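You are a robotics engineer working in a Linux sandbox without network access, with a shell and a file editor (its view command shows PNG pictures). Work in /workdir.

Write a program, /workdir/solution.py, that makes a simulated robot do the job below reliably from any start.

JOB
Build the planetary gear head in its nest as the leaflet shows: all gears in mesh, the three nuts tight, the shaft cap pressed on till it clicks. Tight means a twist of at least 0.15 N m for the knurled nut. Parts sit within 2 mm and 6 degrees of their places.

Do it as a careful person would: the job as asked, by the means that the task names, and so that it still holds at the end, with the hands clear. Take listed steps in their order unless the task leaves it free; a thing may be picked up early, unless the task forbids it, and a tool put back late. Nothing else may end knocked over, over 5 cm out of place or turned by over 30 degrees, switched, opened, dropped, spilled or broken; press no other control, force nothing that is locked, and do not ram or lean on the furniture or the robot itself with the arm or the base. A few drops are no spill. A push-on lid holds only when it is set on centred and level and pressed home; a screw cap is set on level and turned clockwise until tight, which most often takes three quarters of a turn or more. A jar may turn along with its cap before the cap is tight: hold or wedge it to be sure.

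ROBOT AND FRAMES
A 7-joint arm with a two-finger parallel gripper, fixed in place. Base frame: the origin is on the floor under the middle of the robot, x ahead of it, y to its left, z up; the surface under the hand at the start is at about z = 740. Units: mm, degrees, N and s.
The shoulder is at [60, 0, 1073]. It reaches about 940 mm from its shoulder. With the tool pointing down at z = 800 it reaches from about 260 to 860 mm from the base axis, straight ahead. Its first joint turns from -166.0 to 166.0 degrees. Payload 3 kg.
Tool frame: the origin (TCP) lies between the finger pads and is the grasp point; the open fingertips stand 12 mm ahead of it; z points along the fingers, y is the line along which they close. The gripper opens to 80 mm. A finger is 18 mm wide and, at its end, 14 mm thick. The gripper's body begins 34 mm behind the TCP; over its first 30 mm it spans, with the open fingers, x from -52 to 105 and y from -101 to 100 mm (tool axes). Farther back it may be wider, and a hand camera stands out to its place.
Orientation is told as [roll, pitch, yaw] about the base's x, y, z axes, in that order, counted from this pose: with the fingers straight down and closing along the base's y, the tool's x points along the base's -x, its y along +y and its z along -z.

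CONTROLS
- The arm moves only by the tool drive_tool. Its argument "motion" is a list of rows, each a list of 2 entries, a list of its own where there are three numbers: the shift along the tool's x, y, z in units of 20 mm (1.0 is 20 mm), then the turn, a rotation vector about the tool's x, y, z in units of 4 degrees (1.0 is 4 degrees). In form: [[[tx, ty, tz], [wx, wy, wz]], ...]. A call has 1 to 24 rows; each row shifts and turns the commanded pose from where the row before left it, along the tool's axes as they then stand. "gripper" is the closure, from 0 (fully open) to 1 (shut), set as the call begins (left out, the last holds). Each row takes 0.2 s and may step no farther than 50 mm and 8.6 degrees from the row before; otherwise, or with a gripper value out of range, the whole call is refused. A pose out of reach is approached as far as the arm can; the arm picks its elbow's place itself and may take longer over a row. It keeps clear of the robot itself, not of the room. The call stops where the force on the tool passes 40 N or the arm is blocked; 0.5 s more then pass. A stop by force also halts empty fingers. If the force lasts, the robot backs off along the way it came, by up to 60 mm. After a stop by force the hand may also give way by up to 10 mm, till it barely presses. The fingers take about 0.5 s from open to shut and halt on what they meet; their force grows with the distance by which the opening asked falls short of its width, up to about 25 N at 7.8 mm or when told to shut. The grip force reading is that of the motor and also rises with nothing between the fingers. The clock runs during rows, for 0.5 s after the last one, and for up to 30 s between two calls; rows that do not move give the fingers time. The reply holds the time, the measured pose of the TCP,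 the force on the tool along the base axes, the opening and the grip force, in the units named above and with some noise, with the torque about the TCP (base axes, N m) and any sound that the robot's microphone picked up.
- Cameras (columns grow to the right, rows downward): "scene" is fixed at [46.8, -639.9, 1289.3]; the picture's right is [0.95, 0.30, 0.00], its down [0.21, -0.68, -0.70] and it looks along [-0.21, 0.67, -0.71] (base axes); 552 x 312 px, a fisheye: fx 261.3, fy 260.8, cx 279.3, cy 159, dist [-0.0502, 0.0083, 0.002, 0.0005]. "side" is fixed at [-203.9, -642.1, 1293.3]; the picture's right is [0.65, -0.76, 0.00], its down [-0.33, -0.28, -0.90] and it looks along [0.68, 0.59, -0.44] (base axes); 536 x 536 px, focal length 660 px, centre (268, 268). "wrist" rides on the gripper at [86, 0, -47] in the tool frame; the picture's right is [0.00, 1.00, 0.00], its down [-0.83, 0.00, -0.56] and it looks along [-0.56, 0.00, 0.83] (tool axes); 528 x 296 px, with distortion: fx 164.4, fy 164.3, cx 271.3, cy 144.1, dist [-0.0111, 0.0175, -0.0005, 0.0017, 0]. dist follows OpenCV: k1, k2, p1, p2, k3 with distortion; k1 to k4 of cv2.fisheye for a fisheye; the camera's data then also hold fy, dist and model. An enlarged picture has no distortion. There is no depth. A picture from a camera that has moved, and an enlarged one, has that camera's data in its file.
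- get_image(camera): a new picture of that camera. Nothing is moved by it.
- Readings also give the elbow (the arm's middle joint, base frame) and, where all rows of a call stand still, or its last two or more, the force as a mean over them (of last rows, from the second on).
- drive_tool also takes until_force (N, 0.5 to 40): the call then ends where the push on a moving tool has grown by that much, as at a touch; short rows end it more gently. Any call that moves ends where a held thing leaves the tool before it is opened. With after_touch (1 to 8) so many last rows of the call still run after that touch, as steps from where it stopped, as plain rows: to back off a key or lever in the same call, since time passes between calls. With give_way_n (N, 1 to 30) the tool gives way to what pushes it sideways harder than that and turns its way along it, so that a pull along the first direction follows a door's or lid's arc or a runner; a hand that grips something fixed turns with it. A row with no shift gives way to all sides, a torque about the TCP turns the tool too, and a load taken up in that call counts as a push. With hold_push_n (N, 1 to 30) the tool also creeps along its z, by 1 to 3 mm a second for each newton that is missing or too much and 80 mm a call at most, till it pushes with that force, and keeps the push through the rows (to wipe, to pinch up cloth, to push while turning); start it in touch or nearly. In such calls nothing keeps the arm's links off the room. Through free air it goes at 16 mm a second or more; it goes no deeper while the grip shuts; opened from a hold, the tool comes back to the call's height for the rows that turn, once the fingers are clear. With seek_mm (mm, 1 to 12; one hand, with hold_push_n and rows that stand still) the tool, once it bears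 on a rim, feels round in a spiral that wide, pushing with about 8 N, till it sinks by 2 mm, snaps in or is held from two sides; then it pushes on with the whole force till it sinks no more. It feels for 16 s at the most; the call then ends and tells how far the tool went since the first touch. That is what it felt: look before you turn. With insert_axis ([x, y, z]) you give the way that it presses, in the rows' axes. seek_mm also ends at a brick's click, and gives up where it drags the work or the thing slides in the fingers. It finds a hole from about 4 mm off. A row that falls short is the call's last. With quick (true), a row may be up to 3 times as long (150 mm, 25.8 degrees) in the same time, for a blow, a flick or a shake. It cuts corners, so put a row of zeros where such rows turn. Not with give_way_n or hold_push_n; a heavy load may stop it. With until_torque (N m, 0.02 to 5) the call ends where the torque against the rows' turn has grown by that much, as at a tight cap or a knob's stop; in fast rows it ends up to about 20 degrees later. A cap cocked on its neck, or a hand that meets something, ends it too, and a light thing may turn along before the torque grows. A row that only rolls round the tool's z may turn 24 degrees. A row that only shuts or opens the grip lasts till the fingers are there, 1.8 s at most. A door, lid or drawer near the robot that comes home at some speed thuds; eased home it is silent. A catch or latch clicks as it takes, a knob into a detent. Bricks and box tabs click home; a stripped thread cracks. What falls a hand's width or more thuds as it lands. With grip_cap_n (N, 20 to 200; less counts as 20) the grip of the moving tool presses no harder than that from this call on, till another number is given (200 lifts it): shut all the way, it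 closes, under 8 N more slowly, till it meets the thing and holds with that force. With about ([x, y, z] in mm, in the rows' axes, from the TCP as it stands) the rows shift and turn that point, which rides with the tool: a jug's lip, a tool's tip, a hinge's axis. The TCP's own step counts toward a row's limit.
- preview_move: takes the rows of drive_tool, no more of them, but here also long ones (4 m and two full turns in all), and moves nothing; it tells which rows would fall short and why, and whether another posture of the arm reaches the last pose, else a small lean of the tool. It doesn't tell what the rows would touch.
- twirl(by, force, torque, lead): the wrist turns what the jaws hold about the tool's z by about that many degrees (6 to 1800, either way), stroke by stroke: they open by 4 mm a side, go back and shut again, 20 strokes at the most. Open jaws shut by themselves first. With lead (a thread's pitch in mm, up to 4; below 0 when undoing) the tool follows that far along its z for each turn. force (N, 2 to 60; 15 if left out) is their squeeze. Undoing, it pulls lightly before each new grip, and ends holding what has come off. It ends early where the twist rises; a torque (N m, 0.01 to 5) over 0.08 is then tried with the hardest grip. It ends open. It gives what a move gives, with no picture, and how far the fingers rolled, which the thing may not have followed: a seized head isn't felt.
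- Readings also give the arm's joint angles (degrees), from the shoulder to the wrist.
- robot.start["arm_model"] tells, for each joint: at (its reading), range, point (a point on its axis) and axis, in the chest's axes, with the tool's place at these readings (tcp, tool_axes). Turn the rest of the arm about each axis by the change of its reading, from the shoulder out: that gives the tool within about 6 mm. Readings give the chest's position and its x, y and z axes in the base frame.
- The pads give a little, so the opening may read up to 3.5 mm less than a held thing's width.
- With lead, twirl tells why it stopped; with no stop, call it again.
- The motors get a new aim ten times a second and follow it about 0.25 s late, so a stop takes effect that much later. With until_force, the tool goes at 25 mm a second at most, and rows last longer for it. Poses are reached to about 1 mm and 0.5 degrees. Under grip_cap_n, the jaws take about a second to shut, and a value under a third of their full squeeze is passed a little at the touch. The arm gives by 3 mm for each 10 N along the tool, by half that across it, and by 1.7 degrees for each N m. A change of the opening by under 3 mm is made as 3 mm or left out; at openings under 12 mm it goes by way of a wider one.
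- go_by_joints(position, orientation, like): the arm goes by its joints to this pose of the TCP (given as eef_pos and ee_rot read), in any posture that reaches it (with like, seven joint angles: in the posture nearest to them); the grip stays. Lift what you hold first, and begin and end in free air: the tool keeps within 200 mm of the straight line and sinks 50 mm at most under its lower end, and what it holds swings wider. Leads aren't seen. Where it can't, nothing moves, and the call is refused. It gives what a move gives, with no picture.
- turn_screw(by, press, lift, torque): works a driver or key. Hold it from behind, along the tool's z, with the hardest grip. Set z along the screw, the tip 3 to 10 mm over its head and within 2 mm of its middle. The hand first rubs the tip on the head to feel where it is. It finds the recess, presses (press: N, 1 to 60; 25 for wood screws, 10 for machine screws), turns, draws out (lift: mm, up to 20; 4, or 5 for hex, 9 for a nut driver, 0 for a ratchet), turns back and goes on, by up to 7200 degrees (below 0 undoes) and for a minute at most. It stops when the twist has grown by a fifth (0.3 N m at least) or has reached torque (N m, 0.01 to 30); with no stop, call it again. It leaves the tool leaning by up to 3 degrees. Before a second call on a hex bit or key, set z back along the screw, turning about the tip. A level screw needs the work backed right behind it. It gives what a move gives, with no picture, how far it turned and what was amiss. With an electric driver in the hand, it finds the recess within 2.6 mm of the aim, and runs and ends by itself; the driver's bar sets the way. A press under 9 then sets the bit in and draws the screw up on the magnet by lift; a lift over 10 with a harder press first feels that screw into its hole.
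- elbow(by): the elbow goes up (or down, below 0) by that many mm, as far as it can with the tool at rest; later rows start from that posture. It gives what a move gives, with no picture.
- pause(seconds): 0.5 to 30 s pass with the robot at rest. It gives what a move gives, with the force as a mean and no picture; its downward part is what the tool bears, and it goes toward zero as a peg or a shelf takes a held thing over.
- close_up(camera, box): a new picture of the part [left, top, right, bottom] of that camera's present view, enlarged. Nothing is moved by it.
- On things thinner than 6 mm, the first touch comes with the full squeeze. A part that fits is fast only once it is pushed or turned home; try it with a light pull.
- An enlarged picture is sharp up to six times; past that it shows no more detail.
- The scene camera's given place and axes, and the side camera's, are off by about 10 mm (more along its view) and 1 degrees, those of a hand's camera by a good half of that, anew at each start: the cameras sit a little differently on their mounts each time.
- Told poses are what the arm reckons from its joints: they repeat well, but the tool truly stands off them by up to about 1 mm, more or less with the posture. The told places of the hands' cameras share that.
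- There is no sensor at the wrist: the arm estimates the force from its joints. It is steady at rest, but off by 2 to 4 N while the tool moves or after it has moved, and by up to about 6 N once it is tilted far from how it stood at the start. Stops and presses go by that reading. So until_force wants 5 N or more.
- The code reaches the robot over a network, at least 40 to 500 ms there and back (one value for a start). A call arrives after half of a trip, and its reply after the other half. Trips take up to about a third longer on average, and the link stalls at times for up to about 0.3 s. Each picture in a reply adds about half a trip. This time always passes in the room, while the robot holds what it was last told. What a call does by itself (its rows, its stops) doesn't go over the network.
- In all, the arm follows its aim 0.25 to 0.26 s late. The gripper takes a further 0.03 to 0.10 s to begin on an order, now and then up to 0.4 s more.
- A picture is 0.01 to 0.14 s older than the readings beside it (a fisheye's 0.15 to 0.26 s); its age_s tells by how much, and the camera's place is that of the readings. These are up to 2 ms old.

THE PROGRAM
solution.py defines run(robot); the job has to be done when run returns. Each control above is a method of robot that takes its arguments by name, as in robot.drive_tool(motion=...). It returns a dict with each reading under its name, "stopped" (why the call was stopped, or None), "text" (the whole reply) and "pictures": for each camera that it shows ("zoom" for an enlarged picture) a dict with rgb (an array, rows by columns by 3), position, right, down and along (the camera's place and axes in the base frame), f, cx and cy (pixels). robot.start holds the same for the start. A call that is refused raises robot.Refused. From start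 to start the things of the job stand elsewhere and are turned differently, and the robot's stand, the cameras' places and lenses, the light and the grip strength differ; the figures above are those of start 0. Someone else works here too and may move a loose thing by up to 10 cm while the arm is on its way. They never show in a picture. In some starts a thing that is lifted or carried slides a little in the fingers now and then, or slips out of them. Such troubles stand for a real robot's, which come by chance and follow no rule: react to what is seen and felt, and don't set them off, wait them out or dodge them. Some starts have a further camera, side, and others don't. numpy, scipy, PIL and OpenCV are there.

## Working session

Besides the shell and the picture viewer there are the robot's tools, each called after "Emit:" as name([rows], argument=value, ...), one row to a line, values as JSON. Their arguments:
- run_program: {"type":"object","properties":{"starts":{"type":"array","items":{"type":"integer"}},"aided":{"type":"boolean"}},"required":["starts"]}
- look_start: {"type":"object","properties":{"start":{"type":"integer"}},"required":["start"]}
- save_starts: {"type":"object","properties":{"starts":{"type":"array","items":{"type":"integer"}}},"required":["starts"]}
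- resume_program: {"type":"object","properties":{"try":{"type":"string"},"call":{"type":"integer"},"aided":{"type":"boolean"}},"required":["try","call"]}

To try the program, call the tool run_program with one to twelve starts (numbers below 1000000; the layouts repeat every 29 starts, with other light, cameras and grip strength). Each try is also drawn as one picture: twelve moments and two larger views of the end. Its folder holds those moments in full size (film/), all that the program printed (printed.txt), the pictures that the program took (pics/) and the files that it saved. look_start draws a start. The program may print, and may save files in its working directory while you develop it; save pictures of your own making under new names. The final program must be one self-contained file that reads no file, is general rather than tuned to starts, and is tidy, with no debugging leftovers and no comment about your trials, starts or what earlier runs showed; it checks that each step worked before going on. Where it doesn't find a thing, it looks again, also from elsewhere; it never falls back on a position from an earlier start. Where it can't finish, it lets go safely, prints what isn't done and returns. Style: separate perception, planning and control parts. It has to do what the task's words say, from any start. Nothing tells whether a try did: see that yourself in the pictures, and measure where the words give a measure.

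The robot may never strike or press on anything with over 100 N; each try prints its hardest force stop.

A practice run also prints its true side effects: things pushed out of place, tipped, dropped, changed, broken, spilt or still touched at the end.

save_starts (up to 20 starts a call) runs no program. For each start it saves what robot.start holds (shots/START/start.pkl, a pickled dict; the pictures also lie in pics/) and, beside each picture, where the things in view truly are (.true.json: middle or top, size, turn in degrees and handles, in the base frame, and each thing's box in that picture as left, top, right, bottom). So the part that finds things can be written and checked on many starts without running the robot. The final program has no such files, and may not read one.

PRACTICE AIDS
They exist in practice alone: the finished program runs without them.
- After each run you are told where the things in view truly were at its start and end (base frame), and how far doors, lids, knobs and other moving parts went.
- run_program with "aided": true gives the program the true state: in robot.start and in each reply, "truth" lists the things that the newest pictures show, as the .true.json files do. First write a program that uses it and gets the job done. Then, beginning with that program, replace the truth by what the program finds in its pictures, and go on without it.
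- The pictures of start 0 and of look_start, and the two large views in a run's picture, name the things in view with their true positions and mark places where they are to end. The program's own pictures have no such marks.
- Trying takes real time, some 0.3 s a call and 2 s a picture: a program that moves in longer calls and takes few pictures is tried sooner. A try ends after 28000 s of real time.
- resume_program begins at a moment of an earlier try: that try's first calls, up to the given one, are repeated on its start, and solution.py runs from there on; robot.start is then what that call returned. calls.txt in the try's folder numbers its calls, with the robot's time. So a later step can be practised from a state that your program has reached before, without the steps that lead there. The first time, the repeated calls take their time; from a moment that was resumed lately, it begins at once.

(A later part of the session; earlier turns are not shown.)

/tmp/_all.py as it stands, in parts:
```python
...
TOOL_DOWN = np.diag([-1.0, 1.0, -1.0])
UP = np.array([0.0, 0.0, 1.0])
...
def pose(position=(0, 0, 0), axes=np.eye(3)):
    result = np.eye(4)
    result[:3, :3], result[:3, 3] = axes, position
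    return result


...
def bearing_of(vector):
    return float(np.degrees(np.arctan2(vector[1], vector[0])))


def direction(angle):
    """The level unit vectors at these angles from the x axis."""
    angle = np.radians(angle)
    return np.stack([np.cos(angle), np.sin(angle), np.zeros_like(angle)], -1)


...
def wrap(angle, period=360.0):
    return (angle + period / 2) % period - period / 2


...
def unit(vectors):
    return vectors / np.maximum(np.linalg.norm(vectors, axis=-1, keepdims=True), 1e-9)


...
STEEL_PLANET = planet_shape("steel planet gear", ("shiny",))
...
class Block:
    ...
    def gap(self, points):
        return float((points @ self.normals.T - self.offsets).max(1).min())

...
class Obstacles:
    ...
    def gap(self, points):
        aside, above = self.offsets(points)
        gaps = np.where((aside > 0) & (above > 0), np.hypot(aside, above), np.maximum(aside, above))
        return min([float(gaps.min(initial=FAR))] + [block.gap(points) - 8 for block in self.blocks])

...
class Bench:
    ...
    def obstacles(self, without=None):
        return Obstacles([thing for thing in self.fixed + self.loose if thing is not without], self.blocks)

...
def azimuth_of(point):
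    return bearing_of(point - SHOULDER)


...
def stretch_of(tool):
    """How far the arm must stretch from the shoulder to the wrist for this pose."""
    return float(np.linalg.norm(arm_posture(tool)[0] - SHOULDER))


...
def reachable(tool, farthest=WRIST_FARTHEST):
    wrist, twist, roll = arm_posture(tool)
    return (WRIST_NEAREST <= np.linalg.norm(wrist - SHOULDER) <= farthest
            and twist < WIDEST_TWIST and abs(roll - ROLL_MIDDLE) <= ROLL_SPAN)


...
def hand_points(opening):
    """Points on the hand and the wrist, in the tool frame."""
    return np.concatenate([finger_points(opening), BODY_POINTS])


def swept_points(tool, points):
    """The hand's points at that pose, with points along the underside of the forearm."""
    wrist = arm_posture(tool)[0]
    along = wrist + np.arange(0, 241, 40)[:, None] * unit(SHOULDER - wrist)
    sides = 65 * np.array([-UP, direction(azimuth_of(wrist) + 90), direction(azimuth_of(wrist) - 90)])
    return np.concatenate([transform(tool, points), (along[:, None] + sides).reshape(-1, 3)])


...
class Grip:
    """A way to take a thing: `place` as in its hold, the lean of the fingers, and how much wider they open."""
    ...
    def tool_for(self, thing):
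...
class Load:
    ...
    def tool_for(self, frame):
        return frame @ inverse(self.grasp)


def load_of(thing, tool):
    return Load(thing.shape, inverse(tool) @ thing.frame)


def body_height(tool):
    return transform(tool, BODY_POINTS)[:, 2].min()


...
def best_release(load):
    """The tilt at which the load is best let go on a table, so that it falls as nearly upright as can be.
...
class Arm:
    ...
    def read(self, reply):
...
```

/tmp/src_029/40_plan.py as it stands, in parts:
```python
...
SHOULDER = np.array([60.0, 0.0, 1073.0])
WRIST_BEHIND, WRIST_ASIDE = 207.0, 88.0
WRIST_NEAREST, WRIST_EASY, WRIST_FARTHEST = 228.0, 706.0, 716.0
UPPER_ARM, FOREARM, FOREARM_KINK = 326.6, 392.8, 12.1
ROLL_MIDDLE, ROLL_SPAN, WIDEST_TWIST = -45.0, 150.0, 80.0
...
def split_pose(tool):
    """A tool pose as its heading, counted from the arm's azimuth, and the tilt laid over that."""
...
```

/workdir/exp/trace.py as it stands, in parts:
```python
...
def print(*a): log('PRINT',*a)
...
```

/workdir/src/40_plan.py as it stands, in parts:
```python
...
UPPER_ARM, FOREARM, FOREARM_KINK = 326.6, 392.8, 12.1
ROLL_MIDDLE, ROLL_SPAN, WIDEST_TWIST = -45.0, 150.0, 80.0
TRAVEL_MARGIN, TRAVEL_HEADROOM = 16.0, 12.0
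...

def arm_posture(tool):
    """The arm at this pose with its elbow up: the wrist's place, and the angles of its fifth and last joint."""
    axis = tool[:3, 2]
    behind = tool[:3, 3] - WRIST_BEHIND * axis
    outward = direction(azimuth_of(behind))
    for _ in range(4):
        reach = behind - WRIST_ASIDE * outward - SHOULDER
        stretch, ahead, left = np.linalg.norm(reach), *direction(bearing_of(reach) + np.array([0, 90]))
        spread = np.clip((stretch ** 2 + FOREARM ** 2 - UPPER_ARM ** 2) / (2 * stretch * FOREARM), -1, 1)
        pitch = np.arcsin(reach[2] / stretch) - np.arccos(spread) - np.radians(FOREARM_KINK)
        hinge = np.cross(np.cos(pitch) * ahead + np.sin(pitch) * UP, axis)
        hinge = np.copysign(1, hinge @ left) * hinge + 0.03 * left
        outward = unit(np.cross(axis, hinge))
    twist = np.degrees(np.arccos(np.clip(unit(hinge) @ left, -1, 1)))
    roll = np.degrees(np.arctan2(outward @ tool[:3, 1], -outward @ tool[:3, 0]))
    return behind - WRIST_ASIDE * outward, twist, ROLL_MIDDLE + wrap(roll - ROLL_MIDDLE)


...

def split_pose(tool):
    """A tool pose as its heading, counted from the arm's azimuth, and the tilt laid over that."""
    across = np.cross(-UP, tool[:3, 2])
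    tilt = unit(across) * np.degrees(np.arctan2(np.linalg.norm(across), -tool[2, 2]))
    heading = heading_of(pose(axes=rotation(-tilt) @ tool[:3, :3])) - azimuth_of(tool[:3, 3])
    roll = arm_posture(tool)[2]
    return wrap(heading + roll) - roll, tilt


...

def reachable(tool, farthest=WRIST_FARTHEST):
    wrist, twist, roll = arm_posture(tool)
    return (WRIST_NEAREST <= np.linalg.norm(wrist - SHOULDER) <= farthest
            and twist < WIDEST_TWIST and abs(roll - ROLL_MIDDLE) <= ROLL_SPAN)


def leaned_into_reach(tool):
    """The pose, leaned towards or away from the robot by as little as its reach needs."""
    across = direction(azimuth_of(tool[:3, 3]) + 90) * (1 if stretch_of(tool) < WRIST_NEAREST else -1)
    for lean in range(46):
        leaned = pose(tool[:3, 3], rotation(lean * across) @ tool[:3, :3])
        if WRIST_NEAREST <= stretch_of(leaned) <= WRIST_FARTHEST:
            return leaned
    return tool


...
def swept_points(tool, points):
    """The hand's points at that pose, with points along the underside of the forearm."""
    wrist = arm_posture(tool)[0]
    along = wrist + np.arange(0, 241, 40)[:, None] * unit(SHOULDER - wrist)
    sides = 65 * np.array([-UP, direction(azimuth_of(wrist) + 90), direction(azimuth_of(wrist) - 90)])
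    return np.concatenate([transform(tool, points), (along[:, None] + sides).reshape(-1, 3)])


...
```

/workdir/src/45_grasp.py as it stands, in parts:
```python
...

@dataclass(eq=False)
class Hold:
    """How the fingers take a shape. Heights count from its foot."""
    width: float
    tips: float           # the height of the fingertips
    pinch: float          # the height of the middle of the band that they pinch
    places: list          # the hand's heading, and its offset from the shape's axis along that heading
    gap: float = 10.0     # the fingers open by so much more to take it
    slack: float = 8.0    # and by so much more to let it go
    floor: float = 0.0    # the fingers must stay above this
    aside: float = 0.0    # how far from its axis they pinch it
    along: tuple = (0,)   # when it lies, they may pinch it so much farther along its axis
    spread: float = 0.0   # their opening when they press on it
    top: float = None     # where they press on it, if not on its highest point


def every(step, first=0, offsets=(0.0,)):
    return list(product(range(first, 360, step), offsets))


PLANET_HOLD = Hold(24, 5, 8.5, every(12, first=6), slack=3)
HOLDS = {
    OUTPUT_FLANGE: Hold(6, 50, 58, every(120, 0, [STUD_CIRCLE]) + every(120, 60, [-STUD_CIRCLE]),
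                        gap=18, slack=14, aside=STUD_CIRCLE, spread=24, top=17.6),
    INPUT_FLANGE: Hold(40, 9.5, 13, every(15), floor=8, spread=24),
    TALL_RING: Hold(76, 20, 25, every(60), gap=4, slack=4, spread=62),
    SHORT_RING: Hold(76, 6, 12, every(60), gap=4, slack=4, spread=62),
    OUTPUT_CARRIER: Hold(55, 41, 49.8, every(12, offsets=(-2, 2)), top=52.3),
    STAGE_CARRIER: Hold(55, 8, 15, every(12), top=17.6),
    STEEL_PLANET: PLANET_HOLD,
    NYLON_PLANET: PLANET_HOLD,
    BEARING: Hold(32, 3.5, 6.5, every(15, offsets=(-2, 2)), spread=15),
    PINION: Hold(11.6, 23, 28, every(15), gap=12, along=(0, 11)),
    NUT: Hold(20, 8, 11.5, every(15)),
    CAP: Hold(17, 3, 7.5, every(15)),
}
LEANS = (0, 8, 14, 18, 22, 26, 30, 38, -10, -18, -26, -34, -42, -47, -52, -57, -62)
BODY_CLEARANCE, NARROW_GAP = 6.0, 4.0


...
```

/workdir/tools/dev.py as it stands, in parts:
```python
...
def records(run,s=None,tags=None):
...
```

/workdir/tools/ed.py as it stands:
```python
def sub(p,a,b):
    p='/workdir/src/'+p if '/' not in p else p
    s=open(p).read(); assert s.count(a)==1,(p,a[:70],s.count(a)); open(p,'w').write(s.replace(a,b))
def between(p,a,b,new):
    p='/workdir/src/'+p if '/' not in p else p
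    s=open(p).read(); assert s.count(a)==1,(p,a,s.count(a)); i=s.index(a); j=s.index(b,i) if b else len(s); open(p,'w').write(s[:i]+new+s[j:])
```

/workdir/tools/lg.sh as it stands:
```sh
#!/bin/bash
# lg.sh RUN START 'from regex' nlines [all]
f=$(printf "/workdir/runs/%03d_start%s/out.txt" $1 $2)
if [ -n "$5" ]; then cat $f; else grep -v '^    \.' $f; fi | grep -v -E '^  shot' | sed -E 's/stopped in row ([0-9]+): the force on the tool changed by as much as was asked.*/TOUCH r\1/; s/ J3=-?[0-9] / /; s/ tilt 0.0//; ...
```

View /workdir/view/a.png

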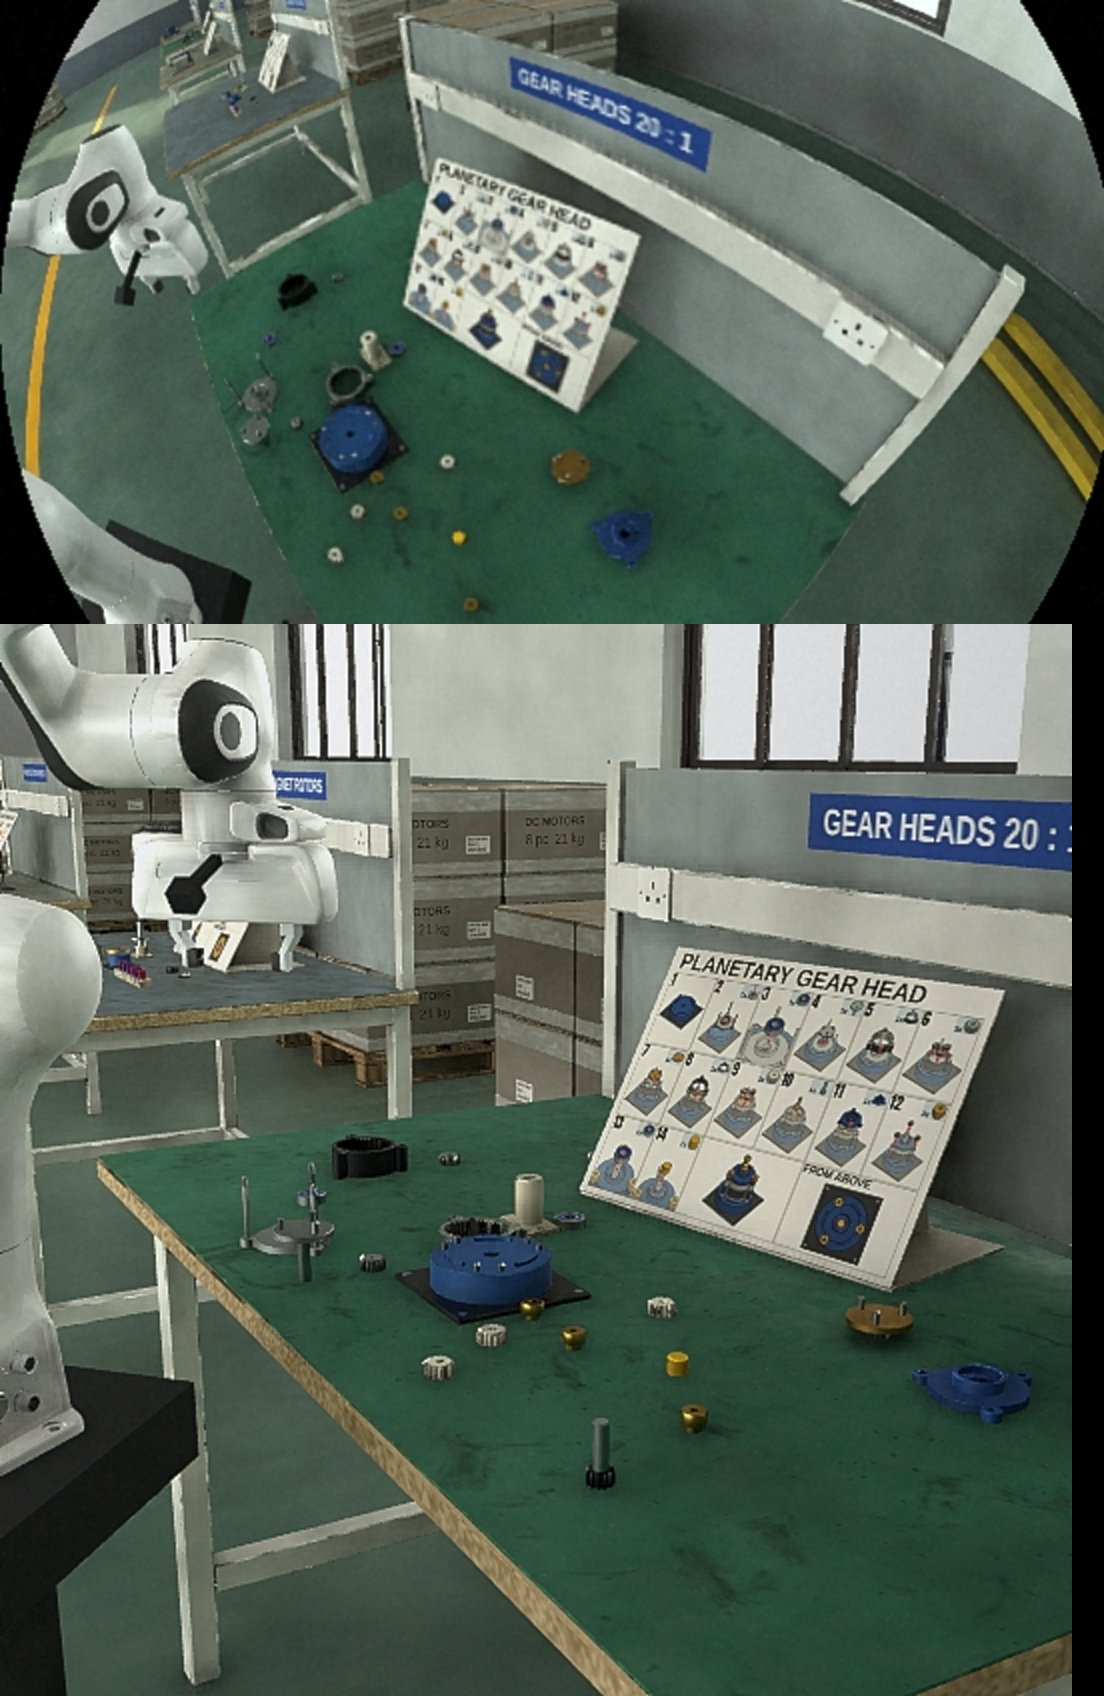

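```bash
cd /workdir; grep -n "def find_leaflet" -A32 src/25_find.py; grep -n "def hand_boxes" -A22 src/*.py | cut -d- -f3-; cat > /tmp/a.py <<'E'
exec(open('/workdir/tools/dev.py').read())
rs=list(records(37,63))
r=rs[-1]; b=r.bench
t=[t for t in b.loose if t.shape is STEEL_PLANET][0]
ob=b.obstacles(without=t)
az=azimuth_of(t.middle)
for lean in (-26,-34,-42,-47,-52,-57,-62):
  out=[]
  for h in range(120,201,10):
    g=Grip((az+h,0),lean,10); tool=g.tool_for(t)
    out.append('%4.0f/%d/%5.1f'%(stretch_of(tool),reachable(tool),ob.gap(swept_points(tool,hand_points(34)))))
  print(lean,' '.join(out), 'body %.0f'%(body_height(tool)-b.table), best_release(load_of(t,tool)))
E
python3 /tmp/a.py
```

```text
52:def find_leaflet(view, mat, nest):
53-    """The leaflet's stand, from the near edge of the large pale patch behind the nest."""
54-    step = 2.0
55-    xs, ys = np.arange(110, 480, step), np.arange(-420, 420, step)
56-    patch = from_above(view, off_mat(view, mat) > 0.5, plan_grid(nest, xs, ys))
57-    patch = cv2.morphologyEx(ndimage.binary_fill_holes(patch).astype(np.uint8), cv2.MORPH_OPEN, np.ones((9, 9)))
58-    seen = patch.any(0)
59-    starts = patch[1:] > patch[:-1]
60-    edge = np.array([(xs[row + 1], ys[column]) for row, column in np.argwhere(starts & seen)]).reshape(-1, 2)
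61-    best = np.zeros(len(edge), bool)
62-    for angle in np.arange(-30, 30.1, 0.5):
63-        along = edge @ direction(angle)[:2]
64-        counts, bins = np.histogram(along, np.arange(0, 700, 2.0))
65-        near = np.abs(along - bins[ndimage.uniform_filter1d(counts, 3).argmax()] - 1) < 3.5
66-        best = near if near.sum() > best.sum() else best
67-    if best.sum() * step < 200:
68-        return None
69-    slope, offset = np.polyfit(edge[best, 1], edge[best, 0], 1)
70-    foot = nest @ upright([offset, 0, 0], -np.degrees(np.arctan(slope)))
71-    ys = np.arange(-450, 450, step)
72-    strip = from_above(view, off_mat(view, mat) > 0.5, plan_grid(foot, np.arange(6.0, 15.0), ys)).mean(0) > 0.5
73-    runs, _ = ndimage.label(strip)
74-    ends = ys[runs == np.bincount(runs[strip]).argmax()][[0, -1]]
75-    return foot @ upright([0, ends.mean(), 0]), (ends[1] - ends[0]) / 2
76-
77-
78-def paint(mask, thing, project):
79-    """Draws the outline of a thing, filled, into a mask."""
80-    def fill(points, value):
81-        cv2.fillConvexPoly(mask, cv2.convexHull(np.round(points * 8).astype(np.int32)), value, shift=3)
82-
83-    for (*_, bore, radius), ends in zip(thing.shape.solids, thing.circles()):
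84-        pixels = np.clip(project(ends), -2000, 3000)
src/20_view.py:11:def hand_boxes(opening):
    """The hand as boxes in the tool frame: x, y and z ranges."""
    inner = opening / 2
    fingers = [((-9.5, 9.5), (inner, inner + 14), (-10, FINGERTIP)),
               ((-10.5, 10.5), (inner + 7, inner + 20), (-20, -8)),
               ((-11, 11), (inner + 10, inner + 27), (-34, -18))]
    mirrored = [(x, (-y[1], -y[0]), z) for x, y, z in fingers]
    return fingers + mirrored + [((-19, 19), (-102, 102), (-50, -34)),
                                 ((-24, 24), (-104, 104), (-75, -50)),
                                 ((-32, 32), (-104, 104), (-130, -75)),
                                 ((-53, -24), (-22, 22), (-110, -56)),
                                 ((66, 108), (-17, 17), (-80, -34)),
                                 ((24, 90), (-8, 8), (-115, -62))]


class View:
    """A picture of the wrist camera. `mount` corrects the told camera: a shift and a turn."""

    def __init__(self, picture, tool, opening, mount):
        self.rgb = picture["rgb"]
        self.tool, self.opening = tool, opening
        self.focal = np.array([picture["f"], picture.get("fy", picture["f"])])
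        self.centre = np.array([picture["cx"], picture["cy"]]) - 0.5
-26  755/0/ -6.1  743/0/-17.9  734/0/-27.9  726/0/-34.9  721/0/-39.0  718/0/-43.1  717/0/-49.6  718/0/-57.5  721/0/-61.9 body 39 (2.166666666666657, 0)
-34  749/0/ -1.9  735/0/-14.4  723/0/-24.6  715/1/-32.7  710/1/-38.1  706/1/-43.5  705/1/-51.2  706/0/-58.0  710/0/-67.0 body 34 (2.8333333333333237, 0)
-42  745/0/  2.2  729/0/-11.1  716/0/-22.1  709/1/-30.6  703/1/-37.4  699/1/-43.7  698/1/-52.0  699/0/-60.1  703/0/-66.6 body 23 (3.499999999999993, 0)
-47  744/0/  4.6  726/0/ -9.1  714/1/-20.7  706/1/-29.6  703/1/-36.9  699/1/-43.9  697/1/-52.1  699/0/-60.5  703/0/-67.5 body 16 (3.9166666666666594, 0)
-52  743/0/  7.0  724/0/ -7.2  712/1/-19.2  706/1/-28.7  702/1/-36.4  723/0/-44.0  698/1/-52.7  723/0/-61.3  702/1/-68.8 body 9 (4.333333333333324, 0)
-57  743/0/  9.3  724/0/ -5.3  712/1/-17.8  704/1/-27.9  703/1/-36.0  721/0/-44.0  701/1/-53.9  721/0/-62.0  703/1/-69.9 body 2 (6.41666666666666, 4)
-62  745/0/ 11.5  724/0/ -3.6  712/0/-16.5  703/0/-27.0  751/0/-35.6  735/0/-44.1  707/1/-54.2  735/0/-63.3  751/0/-72.3 body -5 (8.499999999999993, 8)
```

```bash
cd /workdir; grep -n "==== STEP" runs/037_start21/out.txt | tail -3; bash tools/lg.sh 37 21 '==== STEP knurled nut/1' 100 | grep -v -E 'elbow n0|patches' | cut -c1-165 | head -75
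```

```text
734:==== STEP input flange/0 call 494 real 1598
779:==== STEP knurled nut/0 call 525 real 1672
890:==== STEP knurled nut/1 call 599 real 2364
==== STEP knurled nut/1 call 599 real 2364
  plan (grip(30.0, 0.0) lean 0 gap 10, True) heading 30
   #600 drive n1 gripp=0.625 t1070 [630.1 2.2 900.4] [0.0 0.1 5.0] F[3 0 -1] w30.1 g0 J7=-5 
> look_closely knurled nut [384.32 -68.85 740.40] yaw 0.0 30.00
  identify look_closely [385.05 -68.83] -> knurled nut [381.30 -67.86 740.40] yaw 0.0
  plan (grip(30.0, 0.0) lean 0 gap 10, True) heading 30
> pick knurled nut [381.30 -67.86 740.40] yaw 0.0 view grip(30.0, 0.0) lean 0 gap 10
  measure [381.33 -67.86 739.66] yaw 0.0 moved [ 0.03  0.   -0.74] score 0.31
   #610 drive n4 until=8 t1086 [381.3 -68.2 759.9] [0.0 0.0 30.1] F[3 -1 0] w30.1 g0 J7=-45 
     tips -26.5 
   #611 drive n1 gripp=1 t1086 [381.2 -68.1 760.0] [0.0 0.0 30.1] F[3 -1 0] w18.4 g24 J7=-45 
  shut [ 0.2   0.06 20.34] change [0.43 0.06 0.  ] [-0.  0.  0.] score 0.26 
> insert knurled nut/1
! insert the knurled nut slipped out of the fingers
PRINT Trying again, as the knurled nut slipped out of the fingers.
> recover knurled nut/1 the knurled nut slipped out of the fingers
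   #617 drive n1 gripp=0 t1096 [542.0 63.3 900.2] [-0.1 0.3 80.5] F[2 -2 -1] w79.9 g0 J7=-72 
  seated knurled nut [0.02 -0.02 0.26] yaw -0.0 tilt 0.1 score 0.17
   #619 drive n18  t1100 [557.0 22.2 900.1] [-0.3 -0.3 -40.0] F[2 0 0] w79.9 g0 J7=42 heard: thud, thud, thud, thud
  seated knurled nut [-0.07 0.02 -1.75] yaw -0.0 score 0.18
> survey fn [537.7  39.6 880.6] (320.00)
  plan (grip(30.0, 0.0) lean 0 gap 10, True) heading 30
   #661 drive n1 gripp=0.625 t1184 [722.7 -271.3 985.6] [-0.1 19.8 109.1] F[2 0 -2] w30.2 g0 J7=-115 
> look_closely knurled nut [615.61 -210.08 740.40] yaw 0.0 30.00
  identify look_closely [ 616.4  -210.12] -> knurled nut [615.42 -210.06 740.40] yaw 0.0
  plan (grip(30.0, 0.0) lean 0 gap 10, True) heading 30
> pick knurled nut [615.42 -210.06 740.40] yaw 0.0 view grip(30.0, 0.0) lean 0 gap 10
  measure [615.46 -210.08 740.40] yaw 0.0 moved [ 0.04 -0.02 -0.  ] score 0.88
   #670 drive n4 until=8 t1199 [615.4 -209.9 760.9] [0.0 -0.1 30.1] F[1 -1 0] w30.2 g0 J7=-54 
     tips -25.5 
   #671 drive n1 gripp=1 t1200 [615.3 -209.9 760.9] [0.0 -0.1 30.1] F[1 -1 0] w18.7 g24 J7=-54 
  shut [-0.05  0.46 20.5 ] change [-0.04  0.46  0.  ] [ 0. -0. -0.] score 0.92 
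> insert knurled nut/1
   #674 drive n19  t1205 [588.9 -66.1 900.1] [0.0 0.1 56.5] F[2 -1 0] w0.0 g18 J7=-63 heard: thud | stopped in row 15: the held thing left the tool; the commanded po
! insert the knurled nut slipped out of the fingers
PRINT Trying again, as the knurled nut slipped out of the fingers.
> recover knurled nut/1 the knurled nut slipped out of the fingers
> survey fn [588.9 -66.1 900.1] (320.00)
   #677 drive n1 gripp=0 t1209 [589.1 -65.9 910.5] [0.1 0.0 56.4] F[2 0 -2] w79.9 g0 J7=-63 
  identify scan [609.76 -47.22] -> knurled nut [608.72 -53.23 746.40] yaw -0.0
  plan (grip(135.0, 0.0) lean 18 gap 10, False) heading -225
   #710 drive n1 gripp=0.625 t1280 [695.0 329.8 986.5] [0.1 19.9 158.8] F[1 -2 -2] w30.2 g0 J3=22 J7=-108 
> look_closely knurled nut [608.72 -53.23 746.40] yaw -0.0 -225.00
  identify look_closely [608.44 -52.34] -> knurled nut [611.27 -41.97 751.87] yaw 77.2 tilt 60.5
PRINT Trying again, as the hand cannot get at the knurled nut.
> recover knurled nut/1 the hand cannot get at the knurled nut
> survey fn [551.5   4.7 893. ] (320.00)
   #716 drive n1 gripp=0 t1291 [551.7 4.3 903.0] [-0.1 -0.2 135.0] F[3 -1 -2] w79.9 g0 J3=17 J7=-132 
PRINT Trying again, as the hand cannot get at the knurled nut.
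> recover knurled nut/1 the hand cannot get at the knurled nut
> survey fn [522.9 546.3 986.9] (320.00)
PRINT Trying again, as the hand cannot get at the knurled nut.
PRINT Stopped: the knurled nut did not go in. Not built in: knurled nut, knurled nut, bearing, shaft cap.
END real 2660 cpu 165
```

```bash
cd /workdir; grep -E "^ +[.#]61[2-7] " runs/037_start21/out.txt | cut -c1-260; grep -n -B1 -A1 "score 0.31" runs/037_start21/out.txt | cut -c1-100; cat tools/sh.py; sed -n 88,290p src/20_view.py
```

```text
    .613 drive n4  t1088 [381.8 -67.7 773.9] [0.0 0.0 30.1] F[2 -1 -3] w18.4 g24 J3=-0 J7=-45 
    .614 drive n15  t1092 [537.7 39.6 880.6] [0.1 -0.2 80.2] F[2 -1 -2] w11.5 g24 J3=1 J7=-76 
    .615 drive n4  t1093 [542.1 63.4 900.3] [-0.1 0.4 80.5] F[2 -2 -2] w11.5 g24 J3=2 J7=-72 
    .616 drive n2  t1094 [542.0 63.3 900.2] [-0.1 0.3 80.5] F[2 -2 -2] w11.5 g24 J3=2 J7=-72 
   #617 drive n1 gripp=0 t1096 [542.0 63.3 900.2] [-0.1 0.3 80.5] F[2 -2 -1] w79.9 g0 J3=2 J7=-72 
901-    .605 drive n8  t1079 [381.9 -68.7 775.4] [0.0 0.0 30.2] F[2 1 0] w30.1 g0 J3=-1 J7=-46 
902:  measure [381.33 -67.86 739.66] yaw 0.0 tilt 0.0 moved [ 0.03  0.   -0.74] score 0.31
903-  shot 105 measure
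import sys,cv2,numpy as np,os
ims=[]; cols=3
for a in sys.argv[1:]:
    if a.startswith('c'): cols=int(a[1:]); continue
    run,s,ids=a.split(':')
    for p in ids.split(','):
        x=p.split('-')
        for i in range(int(x[0]),int(x[-1])+1):
            f='/workdir/runs/%03d_start%s/s%03d.jpg'%(int(run),s,i)
            if os.path.exists(f): ims.append(cv2.imread(f))
H=max(i.shape[0] for i in ims); W=max(i.shape[1] for i in ims)
o=[cv2.copyMakeBorder(i,0,H-i.shape[0],0,W-i.shape[1],0) for i in ims]
while len(o)%cols: o.append(np.zeros_like(o[0]))
cv2.imwrite('/workdir/view/a.png',np.vstack([np.hstack(o[i:i+cols]) for i in range(0,len(o),cols)])); print(len(ims))
        values = cv2.remap(image, grid, None, cv2.INTER_LINEAR, borderMode=cv2.BORDER_REPLICATE)
        return values.reshape(pixels.shape[:-1] + image.shape[2:])

    def behind_fingers(self, points, margin=0.6):
        to_tool = inverse(self.tool)
        eye = transform(to_tool, self.eye)
        ray = transform(to_tool, points) - eye
        ray = np.where(np.abs(ray) < 1e-6, 1e-6, ray)
        hidden = np.zeros(points.shape[:-1], bool)
        for box in hand_boxes(self.opening)[:7]:
            low, high = np.array(box).T + [[-margin], [margin]]
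            first, second = (low - eye) / ray, (high - eye) / ray
            enters, leaves = np.minimum(first, second).max(-1), np.maximum(first, second).min(-1)
            hidden |= (enters < leaves) & (enters < 1) & (leaves > 0)
        return hidden

    def shows(self, points):
        return self.contains(self.project(points)) & ~self.behind_fingers(points)


RAY_STEPS = np.concatenate([np.arange(0.4, 4, 0.4), np.arange(4, 20, 1.2), np.arange(20, 110, 3.0)])


def behind_solids(solids, points, eye, slack=0.35):
    """Which points the solids hide from the eye; all in the solids' frame."""
    rays = points[:, None] + unit(eye - points)[:, None] * RAY_STEPS[:, None]
    hidden = np.zeros(len(points), bool)
    for x, y, bottom, top, bore, radius in solids:
        out = np.hypot(rays[..., 0] - x, rays[..., 1] - y)
        inside = (rays[..., 2] > bottom + slack) & (rays[..., 2] < top - slack) & (out < radius - slack)
        hidden |= (inside & (out > bore + slack if bore else True)).any(1)
    return hidden


def outline(shape, frame, view, blockers=()):
    """Points on the edges of the shape that the view can see, and the edges' directions there."""
    eye = transform(inverse(frame), view.eye)
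    points, tangents = [], []
    for x, y, z, radius in shape.rims:
        count = int(np.clip(8 + 3.2 * radius, 14, 96))
        angles = (np.arange(count) + 0.5) * 360 / count
        points.append([x, y, z] + radius * direction(angles))
        tangents.append(direction(angles + 90))
    for x, y, bottom, top, radius in shape.shafts:
        towards = np.array([eye[0] - x, eye[1] - y])
        if np.linalg.norm(towards) > 1.3 * radius:
            spread = np.degrees(np.arccos(radius / np.linalg.norm(towards)))
            for side in (-1, 1):
                foot = [x, y, 0] + radius * direction(bearing_of(towards) + side * spread)
                heights = np.linspace(bottom, top, int(np.clip((top - bottom) / 1.2, 2, 16)))
                points.append(foot + heights[:, None] * UP)
                tangents.append(np.tile(UP, (len(heights), 1)))
    points, tangents = np.concatenate(points), np.concatenate(tangents)
    world = transform(frame, points)
    keep = view.shows(world) & ~behind_solids(shape.solids, points, eye)
    for other in blockers:
        to_other = inverse(other.frame)
        keep &= ~behind_solids(other.shape.solids, transform(to_other, world), transform(to_other, view.eye))
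    return points[keep], tangents[keep]


def edge_normals(view, frame, points, tangents):
    """Where the points lie in the picture, and the directions across their edges."""
    pixels = view.project(transform(frame, points))
    along = unit(view.project(transform(frame, points + 0.1 * tangents)) - pixels)
    return pixels, along[..., ::-1] * [1, -1]


def find_edges(view, pixels, normals, reach):
    """The offset along each normal of the best edge within reach, and that edge's strength."""
    steps = np.arange(-reach - 1.5, reach + 1.51, 0.5)
    profile = view.sample(view.tone, pixels[:, None] + steps[:, None] * normals[:, None])
    slope, steps = np.linalg.norm(profile[:, 2:] - profile[:, :-2], axis=-1), steps[1:-1]
    before, middle, after = slope[:, :-2], slope[:, 1:-1], slope[:, 2:]
    peaks = (middle >= before) & (middle > after)
    merit = np.sqrt(middle) * peaks * np.exp(-0.5 * (steps[1:-1] / reach) ** 2)
    best = (np.arange(len(pixels)), merit.argmax(1))
    curve = np.minimum(before[best] - 2 * middle[best] + after[best], -1e-6)
    offset = steps[1:-1][best[1]] + 0.25 * (before[best] - after[best]) / curve
    found = merit[best] > 0
    return np.where(found, offset, 0), middle[best] * found


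def edge_weight(strength):
    return np.clip((strength - 2.0) / 8.0, 0, 1)


def search(shape, guesses, view, shifts, blur_mm, blockers=()):
    """Tries every guessed pose at every shift. Gives (score, pose) for each guess, best first."""
    edges = cv2.GaussianBlur(view.slopes, (0, 0), max(0.6, blur_mm * view.scale_at(guesses[0][:3, 3])))
    results = []
    for guess in guesses:
        points, tangents = outline(shape, guess, view, blockers)
        if len(points) < 12:
            continue
        normals = edge_normals(view, guess, points, tangents)[1]
        wanted = np.stack([normals[:, 0] ** 2 - normals[:, 1] ** 2, 2 * normals.prod(1)], -1)
        pixels = view.project(transform(guess, points) + shifts[:, None])
        scores = ((view.sample(edges, pixels) * wanted).sum(-1) * view.contains(pixels)).mean(1)
        results.append((float(scores.max()), shifted(guess, shifts[scores.argmax()])))
    return sorted(results, key=lambda result: -result[0])


def shift_grid(reach, step, first=(1, 0, 0), second=(0, 1, 0)):
    steps = np.arange(-round(reach / step), round(reach / step) + 1) * step
    a, b = (grid.ravel() for grid in np.meshgrid(steps, steps))
    keep = np.hypot(a, b) <= reach + step / 2
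    return a[keep, None] * np.array(first, float) + b[keep, None] * np.array(second, float)


def match_edges(shape, frame, view, reach_mm, blockers=()):
    """Pairs the shape's visible edge points with edges of the picture."""
    points, tangents = outline(shape, frame, view, blockers)
    if not len(points):
        return points, np.zeros((0, 2)), np.zeros((0, 2)), np.zeros(0)
    pixels, normals = edge_normals(view, frame, points, tangents)
    offset, strength = find_edges(view, pixels, normals, max(1.2, reach_mm * view.scale_at(frame[:3, 3])))
    return points, pixels + offset[:, None] * normals, normals, edge_weight(strength)


def edge_errors(frame, view, match):
    points, targets, normals, _ = match
    return ((view.project(transform(frame, points)) - targets) * normals).sum(1)


def agreement(shape, frame, views, blockers=()):
    """The share of the shape's visible edge points that lie on an edge of the pictures."""
    hits = []
    for view in views:
        match = match_edges(shape, frame, view, 0.3, blockers)
        allowed = max(0.8, 0.22 * view.scale_at(frame[:3, 3]))
        hits.append(match[3] * (np.abs(edge_errors(frame, view, match)) < allowed))
    hits = np.concatenate(hits)
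    return float(hits.sum() / max(len(hits), 25))


def refine(shape, frame, views, freedom, axes=np.eye(3), blockers=(), reaches=(1.2, 0.7, 0.4, 0.3, 0.3)):
    """Moves a pose onto the edges in the views. `freedom` tells how far it is expected to be off:
    three shifts and three turns along `axes`, about the middle of the shape's top."""
    freedom = np.maximum(np.asarray(freedom, float), 1e-6)
    pivot = pose(transform(frame, [0, 0, shape.height]), axes)
    rest = inverse(pivot) @ frame

    def moved(change):
        return pivot @ pose(change[:3], rotation(change[3:])) @ rest

    change = np.zeros(6)
    for reach in reaches:
        matches = [match_edges(shape, moved(change), view, reach, blockers) for view in views]
        weight = np.concatenate([match[3] for match in matches])
        scale = np.concatenate([np.full(len(match[3]), view.scale_at(pivot[:3, 3]))
                                for view, match in zip(views, matches)])
        spread = np.maximum(0.35 * reach, 0.4 / scale)

        def errors(change):
            frame = moved(change)
            return np.concatenate([edge_errors(frame, *pair) for pair in zip(views, matches)]) / scale

        now = errors(change)
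        slopes = np.stack([(errors(change + 0.01 * step) - now) / 0.01 for step in np.eye(6)], 1)
        step = np.zeros(6)
        for _ in range(6):
            trust = weight / (1 + ((now + slopes @ step) / spread) ** 2) / 0.5 ** 2
            step = -np.linalg.solve(slopes.T * trust @ slopes + np.diag(freedom ** -2),
                                    slopes.T @ (trust * now) + change / freedom ** 2)
        change = change + step
    return moved(change)


def calibrate(views, nest, mount):
    """Finds the camera's true mount and the nest's place together, from views of the nest.
    The nest's height is taken as given."""
    def nest_at(values):
        return upright([values[6], values[7], nest[2, 3]], values[8])

    values = np.concatenate([mount, nest[:2, 3], [yaw_of(nest)]])
    spread = 3.0
    for round_ in range(5):
        matches = []
        for view in views:
            view.set_mount(values[:6])
            seen = nest_at(values)
            if round_ < 2:
                seen = search(NEST, [seen], view, shift_grid(14 if round_ == 0 else 4, 1.0), 0.8)[0][1]
                seen = refine(NEST, seen, [view], [3, 3, 6, 1, 1, 2], reaches=(2.5, 2, 1.5, 1, 0.7))
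            matches.append(match_edges(NEST, seen, view, 0.8 if round_ < 3 else 0.5))

        def errors(values):
            parts = [values[:3] / 20, values[3:6] / 2]
            for view, match in zip(views, matches):
                view.set_mount(values[:6])
                parts.append(edge_errors(nest_at(values), view, match) * match[3])
            return np.concatenate(parts)

        values = least_squares(errors, values, loss="soft_l1", f_scale=spread, max_nfev=12).x
        spread = max(0.3, spread / 3)
    for view in views:
        view.set_mount(values[:6])
    return values[:6], nest_at(values)
```

```bash
cd /workdir; python3 tools/sh.py 37:21:104-106 c3; grep -n "shot" runs/037_start21/out.txt | tail -8; grep -n -A1 "identify scan \[609" runs/037_start21/out.txt | tail -1;  grep -n -A1 "identify look_closely \[608" runs/037_start21/out.txt | tail -1
```

```text
3
1135:  shot 146 scan
1139:  shot 147 scan
1143:  shot 148 scan
1147:  shot 149 scan
1151:  shot 150 scan
1155:  shot 151 scan
1160:  shot 152 scan
1164:  shot 153 scan
1012-  shot 123 id scan
1055-  shot 132 id look_closely
```

View /workdir/view/a.png

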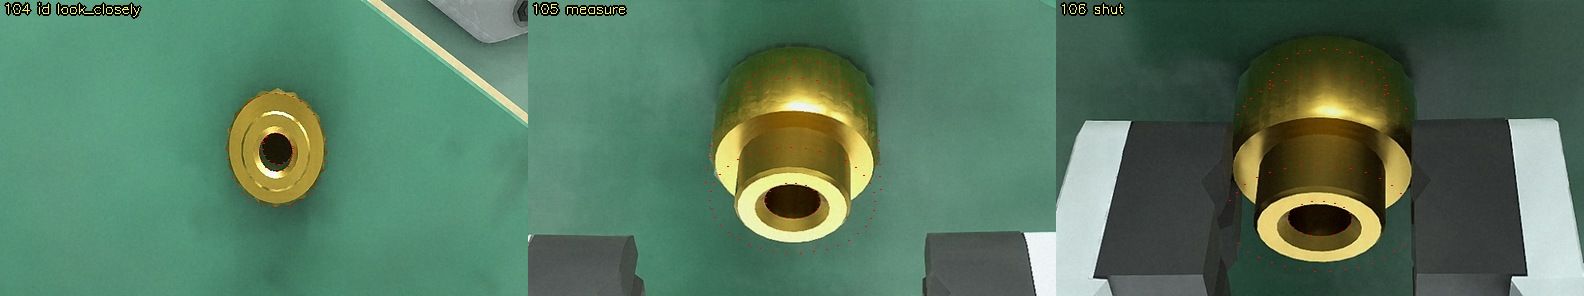

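```bash
cd /workdir; cat > tools/drops.py <<'E'
import glob,re,sys,numpy as np
for f in sorted(glob.glob('/workdir/runs/0[2-9]*_start*/out.txt')):
    if int(f.split('/')[-2][:3])<int(sys.argv[1]): continue
    L=open(f).read().split('\n'); nest=None; last=None; tg=None; step=''
    for i,l in enumerate(L):
        m=re.match(r'  cal .*\] \[([-\d.]+) ([-\d.]+) [\d.]+\] yaw',l)
        if m: nest=np.array([float(m[1]),float(m[2])])
        if l.startswith('==== STEP'): step=l[10:].split(' call')[0]
        m=re.match(r' +[#.](\d+) .* t(\d+) \[([^\]]*)\]',l)
        if m:
            last=(int(m[1]),int(m[2]),np.array(m[3].split(),float))
            if 'gripp=1 ' in l: tg=last
        if l.startswith('PRINT') and 'slipped' in l and nest is not None:
            print(f.split('/')[-2],step,'call',last[0],'dt',last[1]-tg[1],'to nest %.0f'%np.linalg.norm(last[2][:2]-nest),'z',last[2][2],'from %.0f'%np.linalg.norm(tg[2][:2]-nest))
E
python3 tools/drops.py 20
```

```text
028_start0 tall ring gear/0 call 181 dt 4 to nest 53 z 893.8 from 128
028_start7 output carrier/0 call 162 dt 3 to nest 140 z 872.6 from 140
029_start0 bearing/0 call 118 dt 14 to nest 2 z 811.9 from 124
029_start21 steel planet gear/2 call 269 dt 3 to nest 425 z 824.7 from 425
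030_start21 tall ring gear/0 call 193 dt 3 to nest 263 z 856.6 from 263
030_start21 knurled nut/0 call 555 dt 5 to nest 167 z 799.0 from 89
030_start21 knurled nut/1 call 601 dt 1 to nest 200 z 775.0 from 200
030_start7 nylon planet gear/1 call 654 dt 8 to nest 25 z 880.8 from 182
031_start0 knurled nut/0 call 290 dt 4 to nest 274 z 879.5 from 325
031_start21 short ring gear/0 call 409 dt 4 to nest 357 z 874.8 from 357
031_start3 knurled nut/0 call 320 dt 5 to nest 192 z 880.7 from 279
031_start3 knurled nut/0 call 387 dt 5 to nest 160 z 840.9 from 144
037_start0 short ring gear/0 call 308 dt 1 to nest 203 z 772.3 from 203
037_start0 short ring gear/0 call 329 dt 3 to nest 195 z 841.3 from 195
037_start0 bearing/0 call 688 dt 3 to nest 419 z 818.2 from 419
037_start21 knurled nut/0 call 538 dt 5 to nest 112 z 838.1 from 89
037_start21 knurled nut/1 call 614 dt 6 to nest 45 z 880.6 from 192
037_start21 knurled nut/1 call 674 dt 5 to nest 72 z 900.1 from 217
037_start3 steel planet gear/1 call 256 dt 3 to nest 271 z 822.4 from 271
037_start3 steel planet gear/2 call 302 dt 1 to nest 441 z 771.5 from 441
037_start62 output carrier/0 call 175 dt 3 to nest 315 z 846.3 from 315
037_start7 nylon planet gear/1 call 386 dt 6 to nest 101 z 876.5 from 358
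```

```bash
cd /workdir; cat tools/ed.py; cat > /tmp/e.py <<'E'
exec(open('/workdir/tools/ed.py').read())
P='/workdir/src/40_plan.py'; G='/workdir/src/45_grasp.py'; A='/workdir/src/50_arm.py'; J='/workdir/src/60_job.py'; B='/workdir/src/15_bench.py'; I='/workdir/src/27_identify.py'
sub(P,'ROLL_MIDDLE, ROLL_SPAN, WIDEST_TWIST = -45.0, 150.0, 80.0','ROLL_MIDDLE, ROLL_SPAN, WIDEST_TWIST, LEAST_BEND = -45.0, 150.0, 80.0, -24.0')
between(P,'def arm_posture(tool):','def split_pose(tool):','''@dataclass
class Posture:
    """The place of the wrist, and the angles of the arm's last three joints."""
    wrist: np.ndarray
    twist: float
    bend: float
    roll: float


def arm_posture(tool):
    """The arm at this pose with its elbow up."""
    axis = tool[:3, 2]
    behind = tool[:3, 3] - WRIST_BEHIND * axis
    outward = direction(azimuth_of(behind))
    for _ in range(4):
        reach = behind - WRIST_ASIDE * outward - SHOULDER
        stretch, ahead, left = np.linalg.norm(reach), *direction(bearing_of(reach) + np.array([0, 90]))
        spread = np.clip((stretch ** 2 + FOREARM ** 2 - UPPER_ARM ** 2) / (2 * stretch * FOREARM), -1, 1)
        pitch = np.arcsin(reach[2] / stretch) - np.arccos(spread) - np.radians(FOREARM_KINK)
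        forearm = np.cos(pitch) * ahead + np.sin(pitch) * UP
        across = np.cross(forearm, axis)
        hinge = unit(np.copysign(1, across @ left) * across + 0.03 * left)
        outward = unit(np.cross(axis, hinge))
    twist, bend, roll = np.degrees([np.arccos(np.clip(hinge @ left, -1, 1)), np.arctan2(across @ hinge, forearm @ axis),
                                    np.arctan2(outward @ tool[:3, 1], -outward @ tool[:3, 0])])
    return Posture(behind - WRIST_ASIDE * outward, twist, bend, ROLL_MIDDLE + wrap(roll - ROLL_MIDDLE))


def stretch_of(tool):
    """How far the arm must stretch from the shoulder to the wrist for this pose."""
    return float(np.linalg.norm(arm_posture(tool).wrist - SHOULDER))


def wrist_turn(tool):
    """How far the last joint stands from the middle of its range."""
    return abs(arm_posture(tool).roll - ROLL_MIDDLE)


''')
sub(P,'roll = arm_posture(tool)[2]','roll = arm_posture(tool).roll')
sub(P,'wrist = arm_posture(tool)[0]','wrist = arm_posture(tool).wrist')
between(P,'def reachable(tool','def leaned_into_reach','''def reachable(tool, farthest=WRIST_FARTHEST):
    posture = arm_posture(tool)
    return (WRIST_NEAREST <= np.linalg.norm(posture.wrist - SHOULDER) <= farthest and posture.twist < WIDEST_TWIST
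            and posture.bend > LEAST_BEND and abs(posture.roll - ROLL_MIDDLE) <= ROLL_SPAN)


''')
E
python3 /tmp/e.py; cat > /tmp/a.py <<'E'
exec(open('/workdir/tools/dev.py').read())
def T(p,r): return pose(p,Rotation.from_euler('xyz',r,degrees=True).as_matrix()@TOOL_DOWN)
for p,r in [([529.5,-5.7,1018.7],[0,-.1,-.1]),([541.9,147.9,853.3],[-1,-37.8,17.7]),([516,179.1,816.4],[-.8,41.6,-132.5]),([558.3,152.3,772.8],[.3,-28.4,16.1]),([634.9,129.3,757.2],[-.3,51.7,133.6]),([533.9,155.7,770.5],[0,25.8,23.7]),([486.9,148.9,840],[.1,20,-131.9])]:
    print(p,r,arm_posture(T(p,r)))
E
python3 /tmp/a.py
```

```text
def sub(p,a,b):
    p='/workdir/src/'+p if '/' not in p else p
    s=open(p).read(); assert s.count(a)==1,(p,a[:70],s.count(a)); open(p,'w').write(s.replace(a,b))
def between(p,a,b,new):
    p='/workdir/src/'+p if '/' not in p else p
    s=open(p).read(); assert s.count(a)==1,(p,a,s.count(a)); i=s.index(a); j=s.index(b,i) if b else len(s); open(p,'w').write(s[:i]+new+s[j:])
[529.5, -5.7, 1018.7] [0, -0.1, -0.1] Posture(wrist=array([ 441.15,   -4.63, 1225.55]), twist=np.float64(0.0012764207262288376), bend=np.float64(51.699039976209065), roll=np.float64(-0.5966681429758864))
[541.9, 147.9, 853.3] [-1, -37.8, 17.7] Posture(wrist=array([353.06,  93.82, 962.89]), twist=np.float64(1.8135431163143145), bend=np.float64(-32.62505505995199), roll=np.float64(-1.486290622319217))
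[516, 179.1, 816.4] [-0.8, 41.6, -132.5] Posture(wrist=array([380.62,  27.51, 912.76]), twist=np.float64(42.228809185601115), bend=np.float64(-41.44358527663578), roll=np.float64(-180.19022178871273))
[558.3, 152.3, 772.8] [0.3, -28.4, 16.1] Posture(wrist=array([389.87, 101.71, 913.03]), twist=np.float64(0.4216418582197967), bend=np.float64(-25.30312164807641), roll=np.float64(0.5302973925948322))
[634.9, 129.3, 757.2] [-0.3, 51.7, 133.6] Posture(wrist=array([519.09, 179.89, 943.27]), twist=np.float64(77.78471178315394), bend=np.float64(51.69742105001077), roll=np.float64(-32.97568917220897))
[533.9, 155.7, 770.5] [0, 25.8, 23.7] Posture(wrist=array([542.1 , 164.32, 995.11]), twist=np.float64(2.48080312662415), bend=np.float64(55.62305687630412), roll=np.float64(-2.9938169751216037))
[486.9, 148.9, 840] [0.1, 20, -131.9] Posture(wrist=array([ 444.12,   11.32, 1012.73]), twist=np.float64(66.44141623936132), bend=np.float64(-8.074565098094572), roll=np.float64(-136.6535615598197))
```

```bash
cd /workdir; python3 - <<'E'
import glob,re,numpy as np
for f in sorted(glob.glob('/workdir/runs/03[0-7]_start*/out.txt')):
    t=open(f).read()
    j=np.array([int(x) for x in re.findall(r'J3=(-?\d+)',t)])
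    e=np.array([int(x) for x in re.findall(r'elbow n0.*J3=(-?\d+)',t)] or [0])
    print(f.split('/')[-2],len(j),'max',np.abs(j).max(),'n>60',(np.abs(j)>60).sum(),'after elbow',len(e),np.sort(np.abs(e))[-4:], 'oor',len(re.findall(r'drive.*out of reach',t)))
E
```

```text
030_start17 1160 max 55 n>60 0 after elbow 62 [35 36 41 55] oor 0
030_start21 831 max 52 n>60 0 after elbow 31 [39 40 41 51] oor 0
030_start4 718 max 49 n>60 0 after elbow 12 [28 29 35 49] oor 0
030_start7 1133 max 53 n>60 0 after elbow 52 [42 42 43 46] oor 0
031_start0 365 max 51 n>60 0 after elbow 13 [38 41 41 51] oor 0
031_start1 441 max 46 n>60 0 after elbow 12 [29 34 35 41] oor 0
031_start17 754 max 52 n>60 0 after elbow 27 [33 33 34 34] oor 0
031_start21 849 max 50 n>60 0 after elbow 25 [35 41 46 49] oor 0
031_start3 323 max 63 n>60 2 after elbow 17 [35 36 38 43] oor 0
031_start5 461 max 38 n>60 0 after elbow 14 [28 28 28 29] oor 0
031_start6 374 max 67 n>60 2 after elbow 18 [38 39 44 52] oor 0
031_start9 385 max 52 n>60 0 after elbow 9 [30 38 41 44] oor 0
032_start21 185 max 51 n>60 0 after elbow 1 [31] oor 0
033_start21 146 max 33 n>60 0 after elbow 1 [0] oor 0
034_start17 93 max 18 n>60 0 after elbow 1 [0] oor 0
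035_start21 13 max 9 n>60 0 after elbow 1 [0] oor 0
036_start64 570 max 49 n>60 0 after elbow 6 [24 32 37 47] oor 0
036_start67 588 max 54 n>60 0 after elbow 10 [26 27 28 32] oor 0
036_start72 601 max 55 n>60 0 after elbow 15 [32 33 36 41] oor 0
036_start77 559 max 49 n>60 0 after elbow 8 [26 28 38 47] oor 0
037_start0 598 max 34 n>60 0 after elbow 4 [29 30 31 34] oor 0
037_start21 613 max 49 n>60 0 after elbow 13 [29 32 34 49] oor 0
037_start3 654 max 58 n>60 0 after elbow 21 [36 37 40 43] oor 0
037_start60 218 max 153 n>60 88 after elbow 31 [153 153 153 153] oor 19
037_start62 177 max 77 n>60 2 after elbow 7 [26 32 38 48] oor 10
037_start63 218 max 35 n>60 0 after elbow 2 [27 28] oor 0
037_start69 596 max 48 n>60 0 after elbow 13 [27 28 28 31] oor 2
037_start7 604 max 45 n>60 0 after elbow 9 [32 32 42 45] oor 0
```

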